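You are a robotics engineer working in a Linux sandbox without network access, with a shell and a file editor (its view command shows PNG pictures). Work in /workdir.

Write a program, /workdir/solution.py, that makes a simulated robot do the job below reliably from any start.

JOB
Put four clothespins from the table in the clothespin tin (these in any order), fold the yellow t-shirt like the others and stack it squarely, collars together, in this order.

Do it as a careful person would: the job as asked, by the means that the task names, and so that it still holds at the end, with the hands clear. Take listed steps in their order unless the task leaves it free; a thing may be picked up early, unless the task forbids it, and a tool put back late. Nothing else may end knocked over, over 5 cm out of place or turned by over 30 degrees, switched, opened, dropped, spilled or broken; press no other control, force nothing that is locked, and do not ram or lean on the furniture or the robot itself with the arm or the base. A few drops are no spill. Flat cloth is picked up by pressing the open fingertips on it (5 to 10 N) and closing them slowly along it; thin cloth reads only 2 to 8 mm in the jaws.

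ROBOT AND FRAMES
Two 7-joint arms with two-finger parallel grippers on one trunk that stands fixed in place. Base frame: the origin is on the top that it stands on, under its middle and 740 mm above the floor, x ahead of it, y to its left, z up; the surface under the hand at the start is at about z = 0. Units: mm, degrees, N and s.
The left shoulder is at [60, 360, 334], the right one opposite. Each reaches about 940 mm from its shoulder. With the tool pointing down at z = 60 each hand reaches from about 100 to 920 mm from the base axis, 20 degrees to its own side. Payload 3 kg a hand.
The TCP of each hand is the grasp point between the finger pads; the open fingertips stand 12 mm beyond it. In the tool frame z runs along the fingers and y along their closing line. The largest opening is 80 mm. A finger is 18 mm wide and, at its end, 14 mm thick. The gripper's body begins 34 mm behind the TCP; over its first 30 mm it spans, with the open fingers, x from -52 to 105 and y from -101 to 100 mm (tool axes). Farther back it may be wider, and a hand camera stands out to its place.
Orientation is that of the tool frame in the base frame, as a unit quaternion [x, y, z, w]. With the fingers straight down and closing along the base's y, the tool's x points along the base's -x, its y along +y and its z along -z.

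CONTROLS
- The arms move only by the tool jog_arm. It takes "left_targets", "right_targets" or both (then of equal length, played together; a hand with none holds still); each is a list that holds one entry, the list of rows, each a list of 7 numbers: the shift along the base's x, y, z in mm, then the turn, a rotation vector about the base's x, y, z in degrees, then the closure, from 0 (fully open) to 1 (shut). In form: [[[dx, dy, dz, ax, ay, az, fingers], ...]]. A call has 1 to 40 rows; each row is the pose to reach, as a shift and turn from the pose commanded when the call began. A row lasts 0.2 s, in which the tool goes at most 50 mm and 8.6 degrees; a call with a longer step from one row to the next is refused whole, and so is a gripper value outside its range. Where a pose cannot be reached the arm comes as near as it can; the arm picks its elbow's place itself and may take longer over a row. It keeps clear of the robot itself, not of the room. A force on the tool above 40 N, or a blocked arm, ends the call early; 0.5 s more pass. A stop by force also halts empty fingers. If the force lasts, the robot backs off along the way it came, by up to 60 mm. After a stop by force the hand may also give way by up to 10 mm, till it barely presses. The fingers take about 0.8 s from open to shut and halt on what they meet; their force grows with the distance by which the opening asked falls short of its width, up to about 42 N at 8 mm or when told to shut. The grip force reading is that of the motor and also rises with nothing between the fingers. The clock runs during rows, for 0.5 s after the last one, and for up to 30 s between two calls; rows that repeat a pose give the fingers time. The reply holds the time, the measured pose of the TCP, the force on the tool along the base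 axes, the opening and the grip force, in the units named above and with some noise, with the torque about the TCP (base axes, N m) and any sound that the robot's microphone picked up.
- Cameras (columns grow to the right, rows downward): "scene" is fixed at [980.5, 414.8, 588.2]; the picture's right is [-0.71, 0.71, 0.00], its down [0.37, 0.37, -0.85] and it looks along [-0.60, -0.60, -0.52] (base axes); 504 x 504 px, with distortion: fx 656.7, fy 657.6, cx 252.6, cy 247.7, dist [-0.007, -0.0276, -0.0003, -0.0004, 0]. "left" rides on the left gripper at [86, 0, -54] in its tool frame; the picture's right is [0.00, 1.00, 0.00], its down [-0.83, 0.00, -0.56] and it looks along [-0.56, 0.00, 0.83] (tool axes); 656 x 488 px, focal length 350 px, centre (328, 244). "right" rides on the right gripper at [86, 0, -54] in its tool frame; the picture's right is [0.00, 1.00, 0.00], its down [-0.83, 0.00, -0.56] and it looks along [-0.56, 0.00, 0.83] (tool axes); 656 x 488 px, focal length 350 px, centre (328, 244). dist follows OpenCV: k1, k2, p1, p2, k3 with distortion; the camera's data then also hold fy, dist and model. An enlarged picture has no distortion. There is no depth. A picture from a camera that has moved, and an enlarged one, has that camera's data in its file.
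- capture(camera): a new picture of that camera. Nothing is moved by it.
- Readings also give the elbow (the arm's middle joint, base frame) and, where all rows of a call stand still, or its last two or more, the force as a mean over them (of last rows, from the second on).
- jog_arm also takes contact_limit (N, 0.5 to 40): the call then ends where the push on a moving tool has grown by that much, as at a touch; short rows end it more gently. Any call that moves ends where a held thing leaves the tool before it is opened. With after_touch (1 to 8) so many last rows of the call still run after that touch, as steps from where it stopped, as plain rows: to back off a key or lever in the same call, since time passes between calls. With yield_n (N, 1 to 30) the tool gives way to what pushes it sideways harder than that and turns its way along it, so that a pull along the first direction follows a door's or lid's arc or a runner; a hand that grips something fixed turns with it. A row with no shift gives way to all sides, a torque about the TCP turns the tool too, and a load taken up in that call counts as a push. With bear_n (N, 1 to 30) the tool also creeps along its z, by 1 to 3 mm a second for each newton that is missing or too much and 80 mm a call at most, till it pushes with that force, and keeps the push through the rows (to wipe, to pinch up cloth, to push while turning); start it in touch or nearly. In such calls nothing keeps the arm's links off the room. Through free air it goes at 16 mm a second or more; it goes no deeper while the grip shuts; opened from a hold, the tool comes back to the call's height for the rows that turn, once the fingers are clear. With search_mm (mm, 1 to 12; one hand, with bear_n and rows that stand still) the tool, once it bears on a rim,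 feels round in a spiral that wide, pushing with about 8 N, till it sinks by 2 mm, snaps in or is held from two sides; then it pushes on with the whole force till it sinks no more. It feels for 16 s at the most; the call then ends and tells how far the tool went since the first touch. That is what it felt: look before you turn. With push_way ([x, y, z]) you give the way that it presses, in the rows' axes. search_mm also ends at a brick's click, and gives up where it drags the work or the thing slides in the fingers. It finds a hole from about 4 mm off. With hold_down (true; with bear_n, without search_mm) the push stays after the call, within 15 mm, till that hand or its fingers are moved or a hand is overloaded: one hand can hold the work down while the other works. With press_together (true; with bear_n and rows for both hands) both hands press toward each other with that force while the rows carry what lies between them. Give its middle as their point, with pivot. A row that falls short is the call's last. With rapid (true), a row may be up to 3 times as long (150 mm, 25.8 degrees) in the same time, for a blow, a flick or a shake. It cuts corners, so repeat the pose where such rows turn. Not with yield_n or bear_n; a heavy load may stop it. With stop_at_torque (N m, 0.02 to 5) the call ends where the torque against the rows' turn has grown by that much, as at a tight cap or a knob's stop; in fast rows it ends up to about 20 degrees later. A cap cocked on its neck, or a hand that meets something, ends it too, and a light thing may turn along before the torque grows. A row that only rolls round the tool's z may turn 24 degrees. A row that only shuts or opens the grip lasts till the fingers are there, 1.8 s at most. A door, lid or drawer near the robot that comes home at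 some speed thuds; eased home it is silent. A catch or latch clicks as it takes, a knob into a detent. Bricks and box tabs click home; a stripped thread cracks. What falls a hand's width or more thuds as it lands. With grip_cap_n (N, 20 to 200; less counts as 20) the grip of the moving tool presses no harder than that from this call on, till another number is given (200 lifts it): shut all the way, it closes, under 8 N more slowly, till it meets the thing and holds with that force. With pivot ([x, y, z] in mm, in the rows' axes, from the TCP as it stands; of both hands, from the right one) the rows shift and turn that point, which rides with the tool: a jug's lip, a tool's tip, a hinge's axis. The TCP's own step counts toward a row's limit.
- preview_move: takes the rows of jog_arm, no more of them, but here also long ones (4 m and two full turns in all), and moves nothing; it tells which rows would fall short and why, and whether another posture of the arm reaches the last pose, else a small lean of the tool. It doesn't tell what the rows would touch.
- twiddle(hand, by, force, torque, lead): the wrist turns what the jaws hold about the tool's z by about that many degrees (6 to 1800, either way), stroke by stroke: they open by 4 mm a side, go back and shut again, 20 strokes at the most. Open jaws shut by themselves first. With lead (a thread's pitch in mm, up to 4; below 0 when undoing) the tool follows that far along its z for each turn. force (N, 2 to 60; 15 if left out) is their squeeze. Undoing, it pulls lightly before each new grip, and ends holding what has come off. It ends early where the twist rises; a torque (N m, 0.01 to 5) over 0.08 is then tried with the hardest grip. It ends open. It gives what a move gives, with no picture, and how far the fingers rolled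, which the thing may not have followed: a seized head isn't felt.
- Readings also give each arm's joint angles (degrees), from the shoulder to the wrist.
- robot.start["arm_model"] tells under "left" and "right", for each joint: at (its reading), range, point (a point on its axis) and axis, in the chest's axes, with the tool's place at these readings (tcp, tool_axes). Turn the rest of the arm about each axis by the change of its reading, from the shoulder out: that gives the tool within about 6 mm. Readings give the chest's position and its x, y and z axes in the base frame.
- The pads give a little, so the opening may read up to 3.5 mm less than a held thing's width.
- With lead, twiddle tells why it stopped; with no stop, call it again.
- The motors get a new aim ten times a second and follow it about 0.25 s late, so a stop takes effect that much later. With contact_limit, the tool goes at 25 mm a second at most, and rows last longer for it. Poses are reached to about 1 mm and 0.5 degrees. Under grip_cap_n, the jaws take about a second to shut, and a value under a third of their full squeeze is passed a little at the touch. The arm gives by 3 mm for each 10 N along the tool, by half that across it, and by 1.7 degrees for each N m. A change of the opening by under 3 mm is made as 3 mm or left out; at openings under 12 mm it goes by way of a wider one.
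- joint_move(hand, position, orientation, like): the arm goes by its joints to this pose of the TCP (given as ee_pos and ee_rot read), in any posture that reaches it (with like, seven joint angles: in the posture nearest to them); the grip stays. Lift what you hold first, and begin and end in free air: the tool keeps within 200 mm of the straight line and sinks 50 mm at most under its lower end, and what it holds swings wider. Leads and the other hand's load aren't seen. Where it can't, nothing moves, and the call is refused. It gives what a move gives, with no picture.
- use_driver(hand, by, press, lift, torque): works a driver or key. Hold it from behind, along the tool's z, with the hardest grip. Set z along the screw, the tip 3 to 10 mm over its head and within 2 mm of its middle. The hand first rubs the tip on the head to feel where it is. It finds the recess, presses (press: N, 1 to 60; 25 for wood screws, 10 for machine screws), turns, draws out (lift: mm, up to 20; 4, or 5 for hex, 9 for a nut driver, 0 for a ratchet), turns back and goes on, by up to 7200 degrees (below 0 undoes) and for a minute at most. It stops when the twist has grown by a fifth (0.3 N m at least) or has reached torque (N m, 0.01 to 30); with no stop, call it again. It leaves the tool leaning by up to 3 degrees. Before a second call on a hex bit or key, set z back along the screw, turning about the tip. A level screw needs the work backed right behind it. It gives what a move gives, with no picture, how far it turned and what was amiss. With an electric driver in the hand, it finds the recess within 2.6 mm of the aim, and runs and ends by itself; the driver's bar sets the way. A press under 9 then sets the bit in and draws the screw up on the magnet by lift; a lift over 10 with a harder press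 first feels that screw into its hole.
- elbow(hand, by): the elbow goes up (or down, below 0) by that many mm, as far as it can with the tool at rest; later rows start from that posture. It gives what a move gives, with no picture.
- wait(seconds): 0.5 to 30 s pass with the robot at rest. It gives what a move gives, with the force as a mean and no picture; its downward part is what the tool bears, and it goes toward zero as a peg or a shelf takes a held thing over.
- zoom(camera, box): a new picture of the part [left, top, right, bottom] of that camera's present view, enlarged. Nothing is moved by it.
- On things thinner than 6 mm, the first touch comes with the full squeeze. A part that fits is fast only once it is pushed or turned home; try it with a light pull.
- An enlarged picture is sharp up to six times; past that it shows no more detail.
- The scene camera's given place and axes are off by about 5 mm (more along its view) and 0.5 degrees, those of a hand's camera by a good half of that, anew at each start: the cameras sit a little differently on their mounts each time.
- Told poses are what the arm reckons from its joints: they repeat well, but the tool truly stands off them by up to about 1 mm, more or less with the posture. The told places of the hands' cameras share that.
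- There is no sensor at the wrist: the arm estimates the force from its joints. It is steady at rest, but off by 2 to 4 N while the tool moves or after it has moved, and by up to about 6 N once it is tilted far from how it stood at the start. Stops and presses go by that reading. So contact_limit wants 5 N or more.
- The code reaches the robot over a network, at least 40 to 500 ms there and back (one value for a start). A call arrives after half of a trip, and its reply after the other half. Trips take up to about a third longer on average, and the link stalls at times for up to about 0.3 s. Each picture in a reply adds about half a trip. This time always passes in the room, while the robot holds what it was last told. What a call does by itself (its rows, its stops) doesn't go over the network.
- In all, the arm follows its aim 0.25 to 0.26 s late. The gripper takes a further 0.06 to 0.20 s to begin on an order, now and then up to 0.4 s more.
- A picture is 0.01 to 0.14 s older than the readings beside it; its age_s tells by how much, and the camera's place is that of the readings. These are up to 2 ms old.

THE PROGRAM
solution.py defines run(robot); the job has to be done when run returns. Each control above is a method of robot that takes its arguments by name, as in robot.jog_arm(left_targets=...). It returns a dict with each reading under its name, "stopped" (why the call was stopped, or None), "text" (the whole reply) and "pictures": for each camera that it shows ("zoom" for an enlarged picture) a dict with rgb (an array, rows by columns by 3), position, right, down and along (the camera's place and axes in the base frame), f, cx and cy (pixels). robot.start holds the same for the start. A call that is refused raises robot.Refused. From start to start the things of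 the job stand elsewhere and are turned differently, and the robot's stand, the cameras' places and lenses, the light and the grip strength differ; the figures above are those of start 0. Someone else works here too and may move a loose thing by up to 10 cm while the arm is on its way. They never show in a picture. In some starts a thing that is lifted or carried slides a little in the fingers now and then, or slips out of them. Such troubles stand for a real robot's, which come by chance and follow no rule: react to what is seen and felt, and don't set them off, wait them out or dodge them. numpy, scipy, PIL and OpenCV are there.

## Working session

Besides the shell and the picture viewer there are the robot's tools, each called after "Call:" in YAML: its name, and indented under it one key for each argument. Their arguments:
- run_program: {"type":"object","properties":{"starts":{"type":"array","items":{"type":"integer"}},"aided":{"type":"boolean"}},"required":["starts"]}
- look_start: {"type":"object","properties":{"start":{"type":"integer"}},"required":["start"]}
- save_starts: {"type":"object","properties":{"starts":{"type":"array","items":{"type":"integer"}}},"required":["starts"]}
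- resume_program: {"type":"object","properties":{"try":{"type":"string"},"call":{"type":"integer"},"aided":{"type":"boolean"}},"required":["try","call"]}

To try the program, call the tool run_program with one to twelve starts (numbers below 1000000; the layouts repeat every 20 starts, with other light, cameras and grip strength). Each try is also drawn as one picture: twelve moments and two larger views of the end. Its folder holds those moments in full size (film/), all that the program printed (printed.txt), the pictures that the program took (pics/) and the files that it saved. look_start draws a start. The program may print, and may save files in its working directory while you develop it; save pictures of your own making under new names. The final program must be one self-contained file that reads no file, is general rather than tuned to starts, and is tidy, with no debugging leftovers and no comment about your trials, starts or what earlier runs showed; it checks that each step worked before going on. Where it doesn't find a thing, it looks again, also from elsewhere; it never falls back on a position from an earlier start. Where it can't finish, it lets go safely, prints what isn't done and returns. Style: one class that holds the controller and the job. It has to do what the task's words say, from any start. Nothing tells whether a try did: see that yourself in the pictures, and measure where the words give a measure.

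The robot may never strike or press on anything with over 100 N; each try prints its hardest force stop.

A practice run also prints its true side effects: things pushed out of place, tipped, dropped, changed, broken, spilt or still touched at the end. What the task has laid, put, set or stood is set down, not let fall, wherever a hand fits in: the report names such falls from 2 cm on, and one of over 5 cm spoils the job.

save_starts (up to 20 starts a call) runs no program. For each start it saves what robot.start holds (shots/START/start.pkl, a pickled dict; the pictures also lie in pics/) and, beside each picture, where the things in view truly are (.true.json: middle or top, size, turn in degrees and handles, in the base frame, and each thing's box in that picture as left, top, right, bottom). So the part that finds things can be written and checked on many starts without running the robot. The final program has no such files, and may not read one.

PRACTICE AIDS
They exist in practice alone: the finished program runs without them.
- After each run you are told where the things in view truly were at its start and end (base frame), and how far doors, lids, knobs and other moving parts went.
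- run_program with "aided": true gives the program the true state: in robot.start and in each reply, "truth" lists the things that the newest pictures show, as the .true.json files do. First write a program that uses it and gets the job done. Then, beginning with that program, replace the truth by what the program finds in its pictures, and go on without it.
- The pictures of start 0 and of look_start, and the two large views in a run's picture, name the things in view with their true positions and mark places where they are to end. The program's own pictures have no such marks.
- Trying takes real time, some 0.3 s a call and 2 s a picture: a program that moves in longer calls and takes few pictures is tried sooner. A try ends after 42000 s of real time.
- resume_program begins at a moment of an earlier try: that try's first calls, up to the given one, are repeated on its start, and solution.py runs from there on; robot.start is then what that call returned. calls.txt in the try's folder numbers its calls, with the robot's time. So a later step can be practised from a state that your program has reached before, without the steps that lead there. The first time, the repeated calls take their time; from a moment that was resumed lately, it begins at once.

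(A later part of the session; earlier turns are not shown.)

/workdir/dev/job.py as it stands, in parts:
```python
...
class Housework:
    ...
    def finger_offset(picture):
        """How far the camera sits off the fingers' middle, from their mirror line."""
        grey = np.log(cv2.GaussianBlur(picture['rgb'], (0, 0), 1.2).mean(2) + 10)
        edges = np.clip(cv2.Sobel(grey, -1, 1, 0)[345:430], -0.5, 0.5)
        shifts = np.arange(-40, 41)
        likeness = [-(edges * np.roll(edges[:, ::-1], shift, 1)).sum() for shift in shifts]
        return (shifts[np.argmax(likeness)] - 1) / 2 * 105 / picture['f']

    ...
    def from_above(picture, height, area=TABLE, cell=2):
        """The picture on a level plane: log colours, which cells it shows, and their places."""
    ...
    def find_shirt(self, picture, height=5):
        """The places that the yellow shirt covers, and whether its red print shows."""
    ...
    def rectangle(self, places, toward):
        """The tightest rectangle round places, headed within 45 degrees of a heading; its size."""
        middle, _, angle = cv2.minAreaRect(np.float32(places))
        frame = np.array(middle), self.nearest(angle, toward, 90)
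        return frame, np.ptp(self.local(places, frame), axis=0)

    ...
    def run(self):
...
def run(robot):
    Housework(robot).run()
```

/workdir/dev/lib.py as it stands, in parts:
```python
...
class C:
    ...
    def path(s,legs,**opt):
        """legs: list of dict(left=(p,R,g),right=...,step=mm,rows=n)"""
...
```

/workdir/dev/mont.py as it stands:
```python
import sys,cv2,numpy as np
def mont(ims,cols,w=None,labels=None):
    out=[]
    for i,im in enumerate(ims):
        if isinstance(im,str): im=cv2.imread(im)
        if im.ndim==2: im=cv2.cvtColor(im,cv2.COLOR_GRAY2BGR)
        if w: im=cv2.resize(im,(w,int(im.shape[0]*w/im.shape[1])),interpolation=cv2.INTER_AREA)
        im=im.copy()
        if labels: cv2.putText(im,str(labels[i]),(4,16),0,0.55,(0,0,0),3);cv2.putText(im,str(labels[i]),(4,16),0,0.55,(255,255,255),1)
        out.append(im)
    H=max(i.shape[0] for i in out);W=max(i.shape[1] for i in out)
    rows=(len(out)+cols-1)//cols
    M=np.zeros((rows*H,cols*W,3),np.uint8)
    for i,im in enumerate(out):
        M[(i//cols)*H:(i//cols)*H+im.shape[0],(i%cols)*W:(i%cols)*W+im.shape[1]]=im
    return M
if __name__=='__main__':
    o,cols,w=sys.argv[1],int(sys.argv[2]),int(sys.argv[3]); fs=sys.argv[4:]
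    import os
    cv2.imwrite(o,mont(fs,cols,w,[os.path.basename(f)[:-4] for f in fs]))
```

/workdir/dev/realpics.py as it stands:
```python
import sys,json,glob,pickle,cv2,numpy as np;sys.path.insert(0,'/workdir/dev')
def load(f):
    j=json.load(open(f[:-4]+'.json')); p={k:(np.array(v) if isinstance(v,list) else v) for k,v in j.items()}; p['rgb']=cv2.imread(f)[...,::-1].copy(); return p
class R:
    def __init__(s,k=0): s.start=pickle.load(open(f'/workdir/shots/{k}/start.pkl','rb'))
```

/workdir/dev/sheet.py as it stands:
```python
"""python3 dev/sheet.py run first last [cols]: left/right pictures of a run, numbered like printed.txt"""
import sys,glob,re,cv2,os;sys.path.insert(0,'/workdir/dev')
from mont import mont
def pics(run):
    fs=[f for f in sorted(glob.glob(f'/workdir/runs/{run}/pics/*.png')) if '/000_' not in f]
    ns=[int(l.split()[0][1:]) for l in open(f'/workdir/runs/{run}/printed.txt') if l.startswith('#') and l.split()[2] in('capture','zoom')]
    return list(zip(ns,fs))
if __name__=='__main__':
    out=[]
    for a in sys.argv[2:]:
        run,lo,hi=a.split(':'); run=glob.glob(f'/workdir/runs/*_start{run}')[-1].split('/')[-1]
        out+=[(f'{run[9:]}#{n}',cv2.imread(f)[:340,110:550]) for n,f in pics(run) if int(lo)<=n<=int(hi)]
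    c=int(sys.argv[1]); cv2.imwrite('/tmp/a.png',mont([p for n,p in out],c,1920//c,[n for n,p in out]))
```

```bash
cd /workdir; cat > /tmp/f4.py <<'EOF'
import sys,re,glob,cv2,numpy as np;sys.path.insert(0,'/workdir/dev')
from sheet import pics
from realpics import load
from mont import mont
G={};exec(open('/workdir/dev/job.py').read(),G);H=G['Housework']
h=H.__new__(H);h.tin=(np.array([365.,-347]),0)
ims=[];lab=[]
for a in sys.argv[2:]:
    k,*ns=a.split(':'); run=sorted(glob.glob(f'/workdir/runs/*_start{k}'))[-1]; P=dict(pics(run.split('/')[-1])); shift=H.finger_offset(load(run+'/pics/000_left.png'))
    for n in ns:
        n,z=(n.split('z')+['15'])[:2]; p=load(P[int(n)]); p['position']=p['position']-p['right']*shift
        c=h.find_shirt(p,int(z))[0]; fr,size=h.rectangle(c,180); R=max(150,size.max()/2+30)
        m=np.round(fr[0]); im=np.uint8(np.clip(np.exp(h.from_above(p,int(z),(m[0]-R,m[0]+R,m[1]-R,m[1]+R),R/200)[0])-6,0,255))[...,::-1]
        ims.append(im.copy()); lab.append(f'{k}#{n} {size[0]:.0f}x{size[1]:.0f}')
c=int(sys.argv[1]); cv2.imwrite('/tmp/a.png',mont(ims,c,min(400,1920//c),lab))
EOF
rm -f /tmp/a.png; python3 /tmp/f4.py 6 121:116z5:130z8:137:156z57 127:174z5:188z8:195:217z57 121:232z5:246z8:253:273z57 129:115z5:129z8:142:161z57 130:175z5:189z8:196:215z57 131:108z5:123z8:130:150z57 138:146z5:160z8:167:191z57; cp /tmp/a.png /tmp/b.png; python3 /tmp/f4.py 4 121:116z5:130z8:137:156z57 127:174z5:188z8:195:217z57 121:232z5:246z8:253:273z57 129:115z5:129z8:142:161z57; cp /tmp/a.png /tmp/b.png;  python3 /tmp/f4.py 4 130:175z5:189z8:196:215z57 131:108z5:123z8:130:150z57 138:146z5:160z8:167:191z57
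```

```text
(no output)
```

View /tmp/b.png

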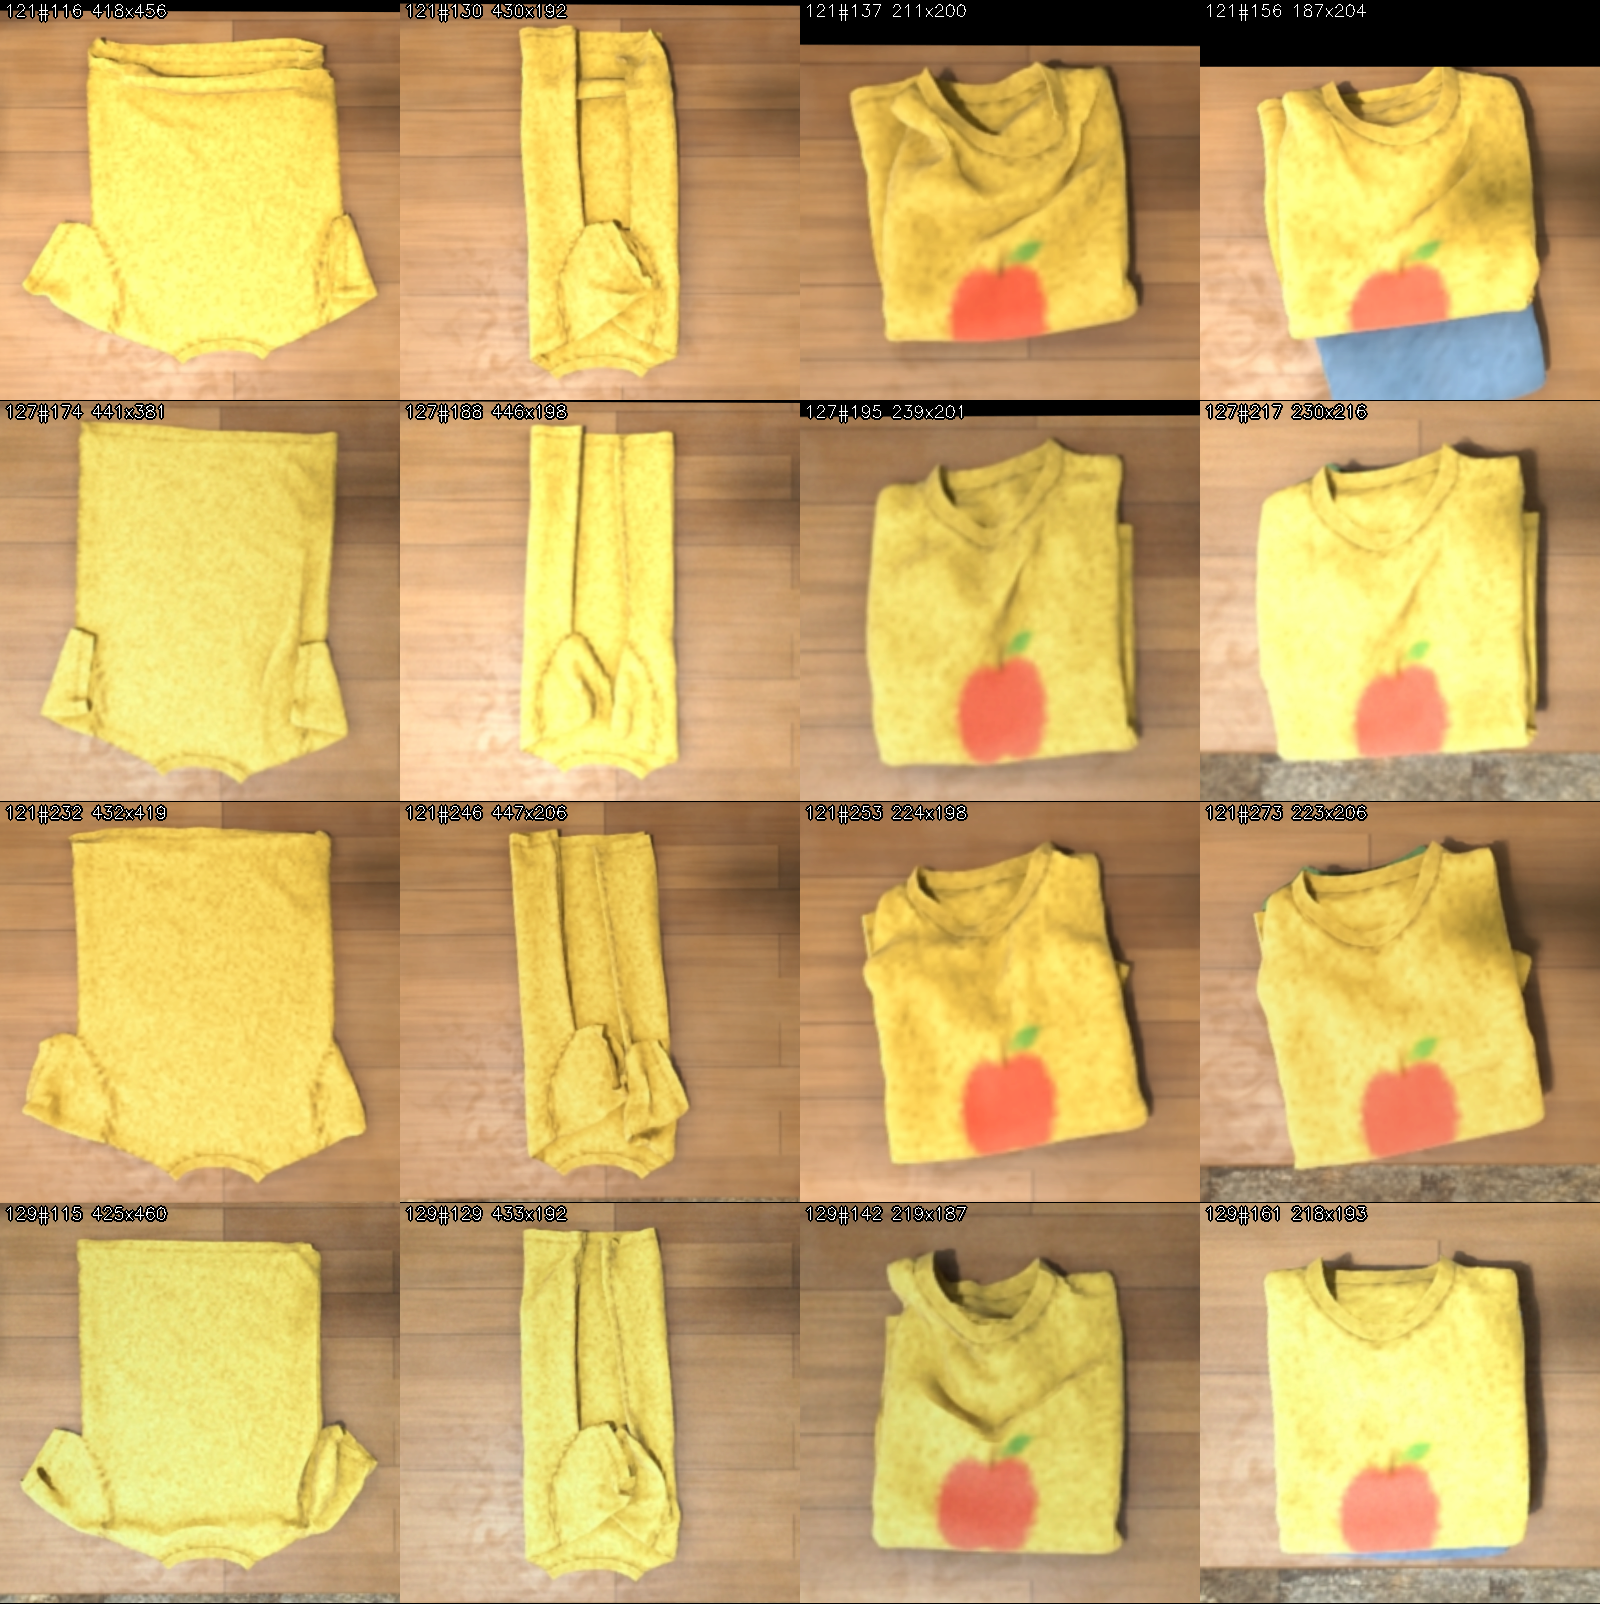

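View /tmp/a.png

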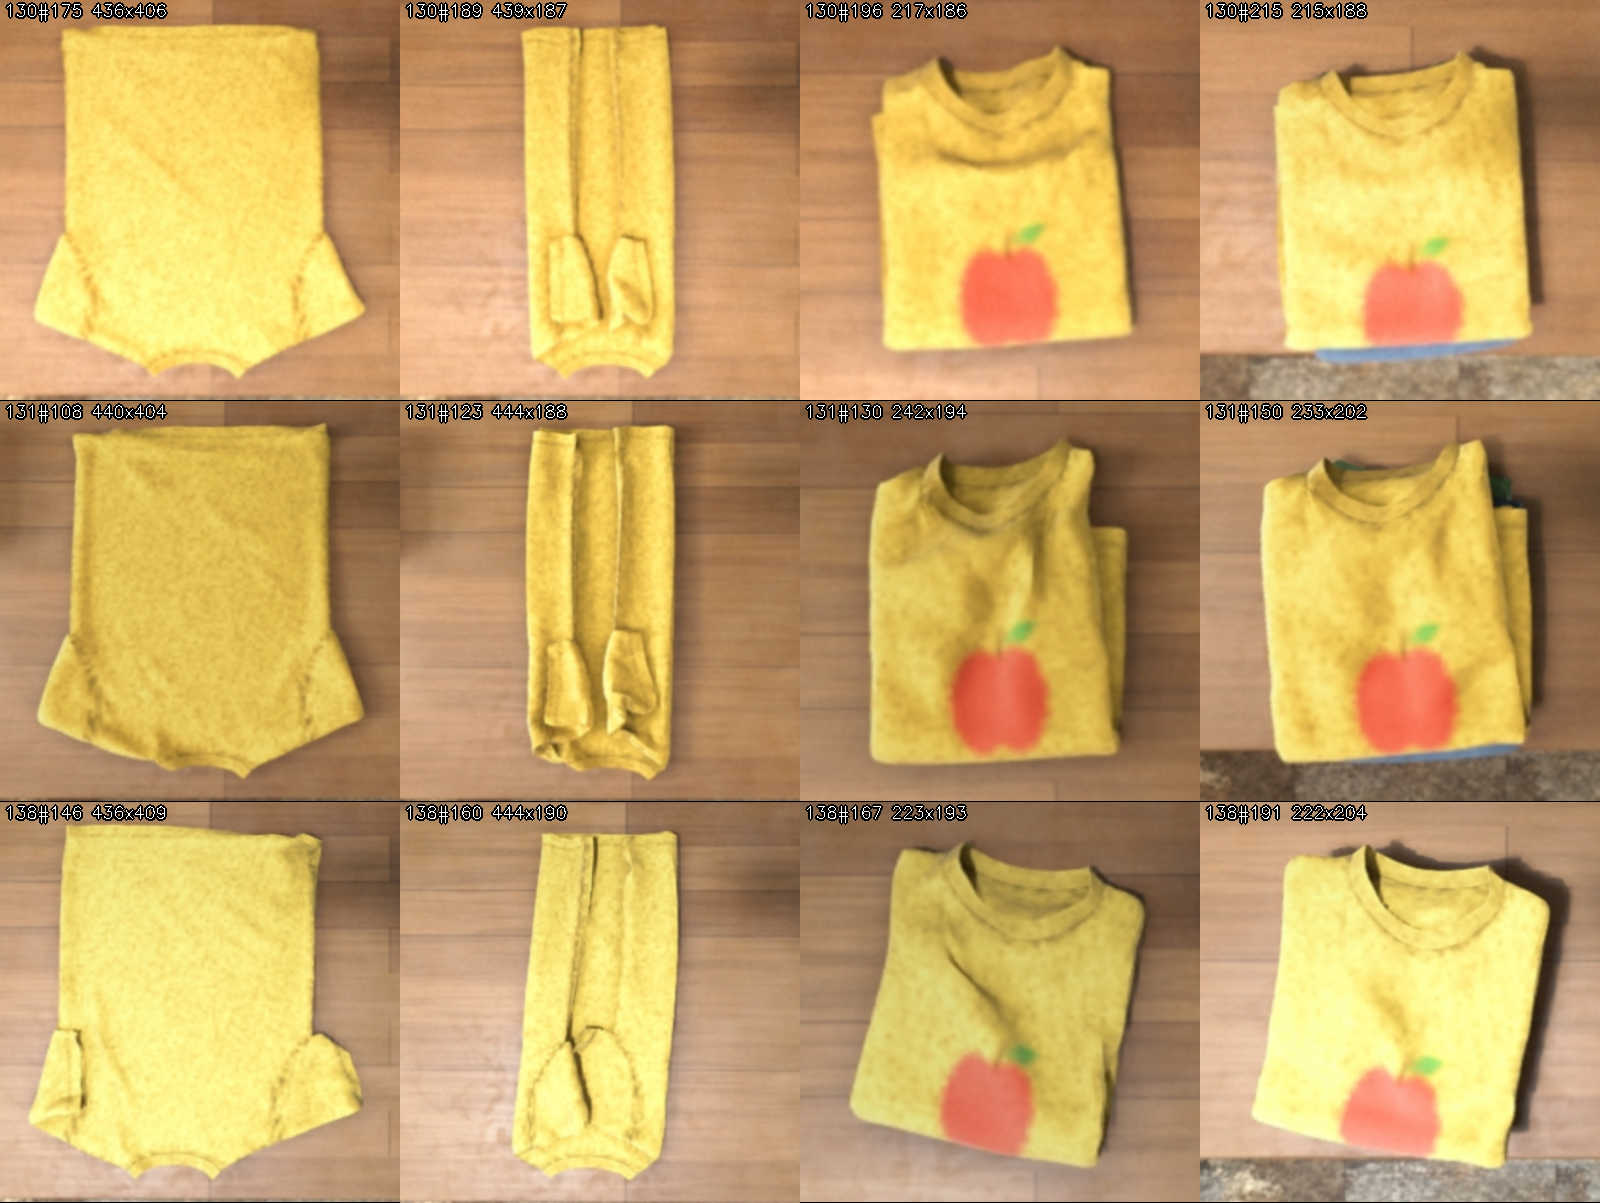

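```bash
cd /workdir; show(){ awk -v a=$2 -v b=$3 '/^#/{n=substr($1,2)+0; if(n>=a&&n<=b) print}' runs/016_start$1/printed.txt | sed 's/jog_arm //; s/real[0-9]* //; s/ j\[[^]]*\]//g; s/stops so far.*//' | cut -c1-260; }; echo 121; show 121 131 157; echo 130; show 130 100 134
```

```text
121
#131 pinch t=308.7 17r  L[636.  80.  24.] w48.8 F[ 0.  1. -1.] R[648. -66.  25.] w48.4 F[-0.  1. -1.]  
#132 pinch t=311.6 11r {'bear_n': 8} L[617.  79.  16.] w3.8 F[ 4.  2. 10.] R[628. -66.  16.] w2.2 F[3. 1. 5.]  
#133 fold_over t=315.5 16r  L[207.  74.  29.] w3.8 F[1. 0. 2.] R[201. -72.  29.] w1.9 F[1. 1. 1.]  
#134 release t=317.9 5r  L[210.  74. 118.] w33.8 F[ 0. -1. -1.] R[202. -73. 119.] w33.8 F[ 1. -1. -0.]  
#135 withdraw t=320.8 10r  L[480. 381. 270.] w33.8 F[ 1.  1. -1.] R[ 480. -380.  270.] w33.8 F[-0.  1. -2.]  
#136 overview t=324.0 9r  L[457.  70. 456.] w33.8 F[ 1.  1. -1.]  
#137 overview capture 
#138 look_at_pile t=328.0 11r  L[577. 518. 405.] w33.8 F[ 1.  0. -1.]  
#139 look_at_pile capture 
#140 push_pile t=333.0 19r  L[428. 653.  50.] w80.0 F[ 2.  1. -1.]  
#141 push_pile t=335.3 4r  L[439. 632.  19.] w80.0 F[ 1.  0. -1.]  
#142 push_pile t=356.0 25r {'contact_limit': 15} L[527. 155.  18.] w80.0 F[ 0.  1. -1.]  
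#143 push_pile t=356.9 1r  L[522. 180.  20.] w80.0 F[ 0. -1. -2.]  
#144 push_pile t=358.6 4r  L[522. 180. 190.] w80.0 F[-0. -0. -2.]  
#145 look_at_pile t=361.9 13r  L[591.  70. 404.] w80.0 F[ 0.  0. -2.]  
#146 look_at_pile capture 
#147 withdraw t=364.6 8r  L[480. 380. 269.] w80.0 F[ 1. -0. -2.]  
#148 overview t=366.9 8r  L[457.  70. 456.] w80.0 F[-1.  0. -0.]  
#149 overview capture 
#150 pinch t=371.6 18r  L[359.  92.  29.] w34.0 F[ 0.  1. -1.] R[373. -53.  30.] w33.8 F[ 0.  0. -0.]  
#151 pinch t=374.6 11r {'bear_n': 8} L[346.  90.  21.] w4.0 F[3. 1. 7.] R[360. -54.  21.] w7.4 F[3. 0. 9.]  
#152 slide_on_pile t=379.2 19r  L[611. 142.  67.] w3.7 F[-0.  0. -0.] R[631.  -3.  68.] w5.0 F[0. 0. 3.]  
#153 release t=381.1 4r  L[611. 141. 154.] w33.7 F[ 0.  1. -1.] R[631.  -3. 152.] w34.1 F[-0.  0. -2.]  
#154 withdraw t=383.9 10r  L[480. 380. 270.] w33.7 F[-0.  1. -1.] R[ 480. -380.  271.] w34.1 F[ 1.  0. -2.]  
#155 overview t=386.5 9r  L[633.  69. 405.] w33.7 F[ 1. -0. -2.]  
#156 overview capture 
#157 withdraw t=390.1 9r  L[481. 380. 269.] w33.7 F[ 0.  0. -1.]  
130
#100 pinch t=180.7 17r  L[384. 152.  20.] w37.0 F[-1.  1. -0.] R[ 400. -121.   20.] w37.0 F[-1.  2.  3.]  
#101 pinch t=181.6 1r  L[384. 154.  15.] w34.0 F[0. 1. 1.] R[ 400. -121.   16.] w34.0 F[0. 1. 4.]  
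#102 pinch t=184.2 8r {'bear_n': 8} L[386. 153.  14.] w4.3 F[-1. -0.  6.] R[ 399. -120.   15.] w4.0 F[3. 1. 8.]  
#103 hang t=187.0 10r  L[450. 137. 427.] w4.0 F[-0. -0. -0.] R[ 448. -137.  428.] w3.6 F[-1.  1.  0.]  
#104 hang t=188.7 1r {'contact_limit': 5} L[450. 155. 429.] w4.0 F[ 0. -3. -1.] R[ 449. -154.  429.] w3.6 F[-1.  4.  1.] stopped in row 1 (right hand): the force on the tool changed by as much as was asked; the commanded pose now lies on the row's line, as far
#105 lay t=193.5 21r  L[335.  77.  22.] w4.0 F[ 1.  0. -0.] R[625.  24.  21.] w3.6 F[-2. -2.  2.]  
#106 release t=195.3 4r  L[334.  76. 107.] w33.7 F[1. 0. 0.] R[624.  24. 107.] w33.7 F[-0.  1.  1.]  
#107 withdraw t=199.4 14r  L[480. 380. 270.] w33.7 F[-1.  0. -1.] R[ 481. -380.  270.] w33.7 F[ 0. -0.  0.]  
#108 withdraw joint_move t=201.8 {'hand': 'left', 'position': [480.1, 380.0, 269.8], 'orientation': [0.496, 0.868, -0.001, 0.001], 'like': [0, -17, 0, 143, 0, 52, -60]} L[480. 380. 269.] w33.7 F[ 0.  1. -0.]  
#109 overview t=204.2 9r  L[536.  70. 505.] w33.7 F[-1.  2. -2.]  
#110 overview capture 
#111 pinch t=209.9 21r  L[602. 328. 239.] w33.7 F[-0.  0.  0.] R[ 445. -253.  208.] w36.6 F[ 0.  1. -0.]  
#112 pinch t=213.7 13r  L[612.  46.  20.] w33.7 F[-0.  1. -0.] R[346.  85.  20.] w35.6 F[-1.  2.  1.]  
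#113 pinch t=216.4 8r {'bear_n': 8} L[613.  44.  15.] w3.6 F[1. 0. 7.] R[349.  87.  16.] w3.3 F[-1. -1.  8.]  
#114 hang t=220.3 16r  L[448. 134. 426.] w3.6 F[ 0.  0. -1.] R[ 449. -134.  427.] w3.0 F[-0. -0. -0.]  
#115 hang t=222.0 1r {'contact_limit': 5} L[449. 149. 428.] w3.6 F[-0. -2. -1.] R[ 450. -150.  429.] w3.3 F[-1.  4.  1.] stopped in row 1 (right hand): the force on the tool changed by as much as was asked; the commanded pose now lies on the row's line, as far
#116 lay t=227.5 24r  L[295. 143.  22.] w3.6 F[ 0. -0. -0.] R[ 295. -143.   22.] w3.0 F[1. 1. 1.]  
#117 release t=231.8 4r  L[294. 143. 107.] w34.6 F[-2. -0. -2.] R[ 295. -142.  107.] w34.0 F[1. 0. 1.]  
#118 withdraw t=234.7 8r  L[480. 379. 270.] w34.6 F[-2.  0. -0.] R[ 480. -379.  270.] w34.0 F[-0.  1.  0.]  
#119 overview t=237.1 9r  L[537.  70. 505.] w34.6 F[-2.  2. -2.]  
#120 overview capture 
#121 pinch t=242.8 17r  L[ 257. -164.   58.] w34.6 F[ 0.  0. -1.] R[ 410. -357.   62.] w34.3 F[-2.  1.  5.] stopped in row 17 (right hand): the force on the tool passed its limit at 52 N (the readings are from after the stop); the commanded pose is now the mea
#122 let_go t=244.4 2r  L[ 258. -163.  130.] w34.6 F[ 0.  0. -1.] R[ 409. -358.  130.] w37.3 F[-1.  0.  0.]  
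#123 withdraw t=248.0 14r  L[480. 380. 270.] w34.6 F[-2.  0. -1.] R[ 480. -380.  270.] w37.3 F[-0.  0.  1.]  
#124 overview t=250.3 9r  L[537.  69. 507.] w34.6 F[-1.  2. -2.]  
#125 overview capture 
#126 pinch t=255.7 16r  L[ 259. -162.   59.] w34.6 F[ 0.  1. -0.] R[ 413. -354.   63.] w37.3 F[-2. -1.  3.] stopped in row 16 (right hand): the force on the tool passed its limit at 83 N (the readings are from after the stop); the commanded pose is now the mea
#127 let_go t=257.4 2r  L[ 260. -162.  131.] w34.6 F[-1.  1. -2.] R[ 413. -354.  130.] w37.3 F[ 0. -0. -1.]  
#128 withdraw t=260.9 14r  L[480. 380. 270.] w34.6 F[-2.  0. -1.] R[ 480. -380.  271.] w37.3 F[-2.  0.  1.]  
#129 withdraw joint_move t=262.6 {'hand': 'right', 'position': [480.1, -379.6, 271.0], 'orientation': [-0.5, 0.866, 0.001, 0.0], 'like': [0, -17, 0, 143, 0, 52, -60]} R[ 480. -379.  271.] w37.3 F[-1.  0.  3.]  
#130 overview t=265.2 9r  L[536.  70. 506.] w34.6 F[-1.  2. -2.]  
#131 overview capture 
#132 pinch t=270.5 16r  L[ 260. -162.   57.] w34.6 F[-1.  1. -0.] R[ 407. -355.   60.] w37.3 F[-1. -1.  6.] stopped in row 16 (right hand): the force on the tool passed its limit at 41 N (the readings are from after the stop); the commanded pose is now the mea
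#133 let_go t=272.2 2r  L[ 260. -162.  131.] w34.6 F[-1.  1. -0.] R[ 407. -356.  131.] w37.3 F[-1. -2.  1.]  
#134 withdraw t=275.7 14r  L[480. 380. 270.] w34.6 F[-1. -1. -2.] R[ 480. -380.  270.] w37.3 F[-1.  1.  2.]  
```

```bash
cd /workdir; show(){ awk -v a=$2 -v b=$3 '/^#/{n=substr($1,2)+0; if(n>=a&&n<=b) print}' runs/016_start$1/printed.txt | sed 's/jog_arm //; s/real[0-9]* //; s/ j\[[^]]*\]//g; s/stops so far.*//' | cut -c1-200; }; echo 127; show 127 189 193; show 127 210 215; echo 121; show 121 247 251; show 121 266 271; echo 129; show 129 130 140; show 129 155 159; echo 130; show 130 190 194; show 130 209 213; echo 131; show 131 124 128; show 131 143 148; echo 138; show 138 161 165; show 138 184 189; rm -f /tmp/a.png; python3 dev/sheet.py 4 130:99:125 121:97:116 127:153:174
```

```text
127
#189 pinch t=462.7 18r  L[665.  85.  25.] w48.0 F[ 1.  0. -2.] R[654. -63.  25.] w46.5 F[ 2. -3.  1.]  
#190 pinch t=465.8 11r {'bear_n': 8} L[645.  84.  16.] w6.5 F[3. 0. 7.] R[635. -62.  16.] w2.2 F[ 2. -3.  8.]  
#191 fold_over t=469.7 16r  L[226.  85.  29.] w4.3 F[ 2. -0.  0.] R[237. -63.  30.] w1.9 F[ 1. -3.  1.]  
#192 release t=472.4 4r  L[229.  85. 118.] w34.4 F[-1. -1.  0.] R[239. -63. 118.] w34.1 F[ 0. -2.  0.]  
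#193 withdraw t=475.8 10r  L[480. 379. 270.] w34.4 F[-0. -2. -1.] R[ 480. -380.  270.] w34.1 F[-0. -2.  0.]  
#210 pinch t=534.4 18r  L[403.  79.  29.] w34.1 F[-1. -2. -1.] R[411. -68.  30.] w34.1 F[ 0. -2.  0.]  
#211 pinch t=537.9 11r {'bear_n': 8} L[391.  77.  20.] w7.8 F[ 3. -1.  9.] R[399. -68.  20.] w8.1 F[ 4. -2.  8.]  
#212 slide_on_pile t=542.6 20r  L[696.  92.  66.] w7.1 F[-0. -1. -1.] R[707. -54.  68.] w7.4 F[ 1. -3.  2.]  
#213 release t=544.5 4r  L[699.  92. 156.] w34.1 F[ 1. -1. -0.] R[709. -53. 154.] w34.4 F[ 1. -1.  0.]  
#214 withdraw t=548.0 10r  L[480. 380. 270.] w34.1 F[-1. -3. -1.] R[ 481. -380.  270.] w34.4 F[-0. -3. -0.]  
#215 withdraw joint_move t=550.0 {'hand': 'left', 'position': [480.4, 379.9, 269.6], 'orientation': [0.5, 0.866, 0.001, -0.001], 'like': [0, -17, 0, 143, 0, 52, -60]} L[481. 379. 269.] w34.1 F[ 1. -1.
121
#247 pinch t=638.7 18r  L[676. 107.  25.] w46.3 F[ 0.  1. -1.] R[682. -38.  26.] w47.8 F[ 0.  2. -0.]  
#248 pinch t=642.1 11r {'bear_n': 8} L[657. 105.  16.] w4.3 F[ 2. -0.  8.] R[664. -39.  16.] w3.8 F[3. 2. 7.]  
#249 fold_over t=646.0 16r  L[239.  79.  29.] w4.2 F[1. 0. 0.] R[252. -67.  29.] w3.7 F[ 1.  1. -0.]  
#250 release t=648.2 4r  L[243.  78. 119.] w34.2 F[ 1.  1. -2.] R[253. -66. 119.] w33.7 F[-1.  1. -1.]  
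#251 withdraw t=650.9 10r  L[480. 380. 270.] w34.2 F[-0.  0. -1.] R[ 481. -380.  269.] w33.7 F[ 0.  2. -1.]  
#266 pinch t=699.6 17r  L[411.  92.  30.] w34.2 F[ 0.  2. -1.] R[435. -51.  30.] w33.7 F[-1. -1.  0.]  
#267 pinch t=702.5 11r {'bear_n': 8} L[400.  90.  20.] w7.7 F[3. 1. 9.] R[422. -52.  20.] w7.4 F[2. 1. 6.]  
#268 slide_on_pile t=707.0 19r  L[676. 142.  67.] w5.0 F[-1. -0.  1.] R[704.  -1.  67.] w7.3 F[-1.  0. -0.]  
#269 release t=708.9 4r  L[678. 143. 154.] w34.0 F[-0. -0. -1.] R[705.   0. 154.] w34.3 F[ 0.  1. -1.]  
#270 withdraw t=712.4 10r  L[481. 381. 270.] w34.0 F[ 1.  1. -1.] R[ 481. -379.  271.] w34.3 F[-0.  0. -0.]  
#271 withdraw joint_move t=714.9 {'hand': 'left', 'position': [480.9, 381.1, 269.7], 'orientation': [0.5, 0.866, -0.001, 0.0], 'like': [0, -17, 0, 143, 0, 52, -60]} L[481. 381. 270.] w34.0 F[ 2.  0. -
129
#130 pinch t=349.1 17r  L[668.  88.  25.] w47.8 F[-1. -0.  0.] R[680. -58.  26.] w46.7 F[ 2. -1.  1.]  
#131 pinch t=352.8 11r {'bear_n': 8} L[648.  87.  17.] w4.2 F[3. 0. 9.] R[660. -57.  17.] w1.3 F[ 2. -1.  9.]  
#132 release t=356.2 4r  L[646.  87.  97.] w33.9 F[ 2.  0. -1.] R[658. -58.  96.] w34.2 F[ 1. -0.  0.]  
#133 pinch t=357.9 3r  L[666.  89.  25.] w54.1 F[ 0.  0. -0.] R[678. -57.  26.] w54.2 F[ 1. -0.  1.]  
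#134 pinch t=361.6 11r {'bear_n': 8} L[643.  87.  16.] w3.7 F[ 2. -1.  6.] R[656. -58.  17.] w1.1 F[ 3. -2.  6.]  
#135 release t=365.0 4r  L[641.  88.  97.] w33.8 F[ 2. -0. -2.] R[653. -59.  97.] w34.1 F[ 1. -1.  0.]  
#136 pinch t=366.7 3r  L[661.  87.  25.] w61.8 F[ 0.  0. -0.] R[673. -58.  25.] w62.1 F[ 1. -2.  2.]  
#137 pinch t=370.4 11r {'bear_n': 8} L[634.  86.  16.] w3.5 F[ 2. -0.  9.] R[646. -58.  17.] w1.9 F[ 5. -0.  7.]  
#138 fold_over t=374.8 16r  L[243.  79.  30.] w3.5 F[-0.  0.  1.] R[237. -66.  30.] w1.9 F[ 2. -1.  1.]  
#139 release t=377.8 6r  L[246.  79. 119.] w33.6 F[ 1. -1. -0.] R[238. -66. 119.] w33.9 F[ 4. -2.  0.]  
#140 withdraw t=381.6 10r  L[480. 381. 270.] w33.6 F[ 1. -2. -1.] R[ 479. -380.  271.] w33.9 F[ 2. -1. -1.]  
#155 pinch t=437.4 18r  L[420.  79.  29.] w33.6 F[ 2. -1. -0.] R[414. -68.  30.] w33.9 F[1. 0. 0.]  
#156 pinch t=440.5 11r {'bear_n': 8} L[407.  78.  20.] w4.2 F[ 2. -0.  6.] R[401. -67.  21.] w6.1 F[ 3. -0.  8.]  
#157 slide_on_pile t=445.3 19r  L[688.  81.  67.] w3.8 F[-2. -1.  2.] R[688. -66.  67.] w5.1 F[-1. -0.  2.]  
#158 release t=447.7 4r  L[690.  81. 154.] w33.9 F[-0. -1. -2.] R[690. -66. 155.] w34.2 F[ 2. -2. -2.]  
#159 withdraw t=450.5 9r  L[480. 380. 270.] w33.9 F[ 1. -2. -1.] R[ 480. -380.  270.] w34.2 F[ 0. -2.  1.]  
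130
#190 pinch t=423.2 18r  L[678.  81.  25.] w48.8 F[-1.  1. -1.] R[676. -65.  26.] w47.2 F[1. 0. 1.]  the left forearm leant on something, up to 8 N | 
#191 pinch t=426.0 11r {'bear_n': 8} L[658.  80.  17.] w4.0 F[ 2. -0.  7.] R[656. -66.  18.] w4.3 F[3. 1. 8.]  
#192 fold_over t=429.8 16r  L[236.  69.  30.] w4.0 F[0. 1. 1.] R[247. -77.  31.] w4.0 F[1. 1. 2.]  
#193 release t=431.8 4r  L[238.  69. 118.] w34.0 F[-2.  0. -2.] R[249. -78. 118.] w34.0 F[0. 1. 1.]  
#194 withdraw t=434.5 10r  L[481. 381. 270.] w34.0 F[-0.  0. -2.] R[ 480. -380.  270.] w34.0 F[0. 0. 0.]  
#209 pinch t=479.5 18r  L[417.  80.  29.] w34.0 F[-2.  0. -0.] R[426. -66.  31.] w34.0 F[-0.  1.  1.]  
#210 pinch t=482.3 11r {'bear_n': 8} L[405.  79.  20.] w7.6 F[ 2. -0.  7.] R[413. -66.  21.] w7.3 F[4. 1. 7.]  
#211 slide_on_pile t=486.7 19r  L[687. 106.  67.] w7.3 F[-2.  0.  0.] R[698. -40.  68.] w6.9 F[-1. -1.  1.]  
#212 release t=488.4 4r  L[690. 106. 154.] w34.0 F[-1.  0. -1.] R[700. -40. 153.] w34.0 F[-2.  1.  1.]  
#213 withdraw t=491.1 10r  L[480. 380. 270.] w34.0 F[-2. -0. -0.] R[ 480. -381.  271.] w34.0 F[-0.  1.  0.]  
131
#124 pinch t=295.7 19r  L[691.  65.  26.] w47.1 F[ 1. -2.  0.] R[671. -81.  25.] w46.8 F[-1. -1.  2.]  
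#125 pinch t=299.5 11r {'bear_n': 8} L[670.  66.  17.] w3.6 F[ 2. -2.  9.] R[650. -80.  19.] w4.4 F[2. 2. 7.]  
#126 fold_over t=303.8 17r  L[238.  65.  30.] w3.5 F[ 1. -1.  4.] R[258. -81.  31.] w4.3 F[1. 1. 2.]  
#127 release t=306.6 5r  L[240.  67. 119.] w33.5 F[-1. -0. -2.] R[259. -80. 118.] w34.3 F[0. 0. 0.]  
#128 withdraw t=309.7 10r  L[481. 379. 270.] w33.5 F[ 1. -2.  2.] R[ 481. -381.  270.] w34.3 F[0. 3. 1.]  
#143 pinch t=364.1 18r  L[422.  57.  30.] w33.5 F[ 0. -2.  2.] R[427. -89.  30.] w34.3 F[-0.  0.  1.]  
#144 pinch t=367.2 11r {'bear_n': 8} L[408.  57.  23.] w7.2 F[ 3. -1.  8.] R[413. -88.  21.] w6.9 F[3. 0. 7.]  
#145 slide_on_pile t=372.0 19r  L[700.  67.  68.] w6.9 F[-0. -1.  1.] R[710. -79.  67.] w6.8 F[-2.  1.  1.]  
#146 release t=374.2 4r  L[700.  67. 155.] w33.9 F[ 1. -2.  0.] R[711. -78. 154.] w33.7 F[-0. -0.  1.]  
#147 withdraw t=377.0 9r  L[481. 380. 269.] w33.9 F[ 1. -0.  1.] R[ 480. -380.  270.] w33.7 F[-1.  1. -1.]  
#148 withdraw joint_move t=379.1 {'hand': 'left', 'position': [480.6, 379.7, 269.1], 'orientation': [0.5, 0.866, -0.002, 0.003], 'like': [0, -17, 0, 143, 0, 52, -60]} L[481. 380. 269.] w33.9 F[-1. -1.
138
#161 pinch t=392.8 19r  L[686.  52.  25.] w49.3 F[ 0. -0.  2.] R[667. -95.  24.] w47.9 F[-2. -1. -0.]  
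#162 pinch t=395.8 11r {'bear_n': 8} L[665.  53.  16.] w3.1 F[ 3. -1.  9.] R[648. -92.  17.] w4.1 F[2. 1. 8.]  
#163 fold_over t=399.9 16r  L[246.  90.  30.] w2.7 F[ 2. -0.  2.] R[236. -56.  30.] w4.1 F[-0. -0.  2.]  
#164 release t=402.3 5r  L[248.  91. 119.] w33.7 F[ 2. -0.  1.] R[239. -56. 118.] w34.0 F[ 0. -1. -1.]  
#165 withdraw t=405.1 10r  L[480. 380. 270.] w33.7 F[ 2. -0.  2.] R[ 480. -380.  270.] w34.0 F[-1. -0. -1.]  
#184 pinch t=462.3 19r  L[436.  61.  30.] w33.7 F[ 2. -0.  1.] R[405. -82.  30.] w34.0 F[ 1. -0. -0.]  
#185 pinch t=465.2 11r {'bear_n': 8} L[422.  63.  22.] w7.8 F[ 4. -2.  6.] R[393. -79.  21.] w7.5 F[ 4. -0.  9.]  
#186 slide_on_pile t=470.0 19r  L[706.  16.  68.] w7.1 F[0. 0. 2.] R[ 678. -128.   67.] w7.1 F[-3.  2.  4.]  
#187 release t=471.8 4r  L[706.  15. 155.] w34.3 F[ 2. -2.  0.] R[ 680. -127.  155.] w34.3 F[ 1.  0. -1.]  
#188 withdraw t=475.3 10r  L[481. 380. 269.] w34.3 F[ 2. -1.  1.] R[ 480. -380.  270.] w34.3 F[ 0.  2. -2.]  
#189 withdraw joint_move t=477.1 {'hand': 'left', 'position': [481.1, 380.2, 269.1], 'orientation': [0.5, 0.866, 0.001, 0.002], 'like': [0, -17, 0, 143, 0, 52, -60]} L[482. 380. 269.] w34.3 F[ 2. -0. 
```

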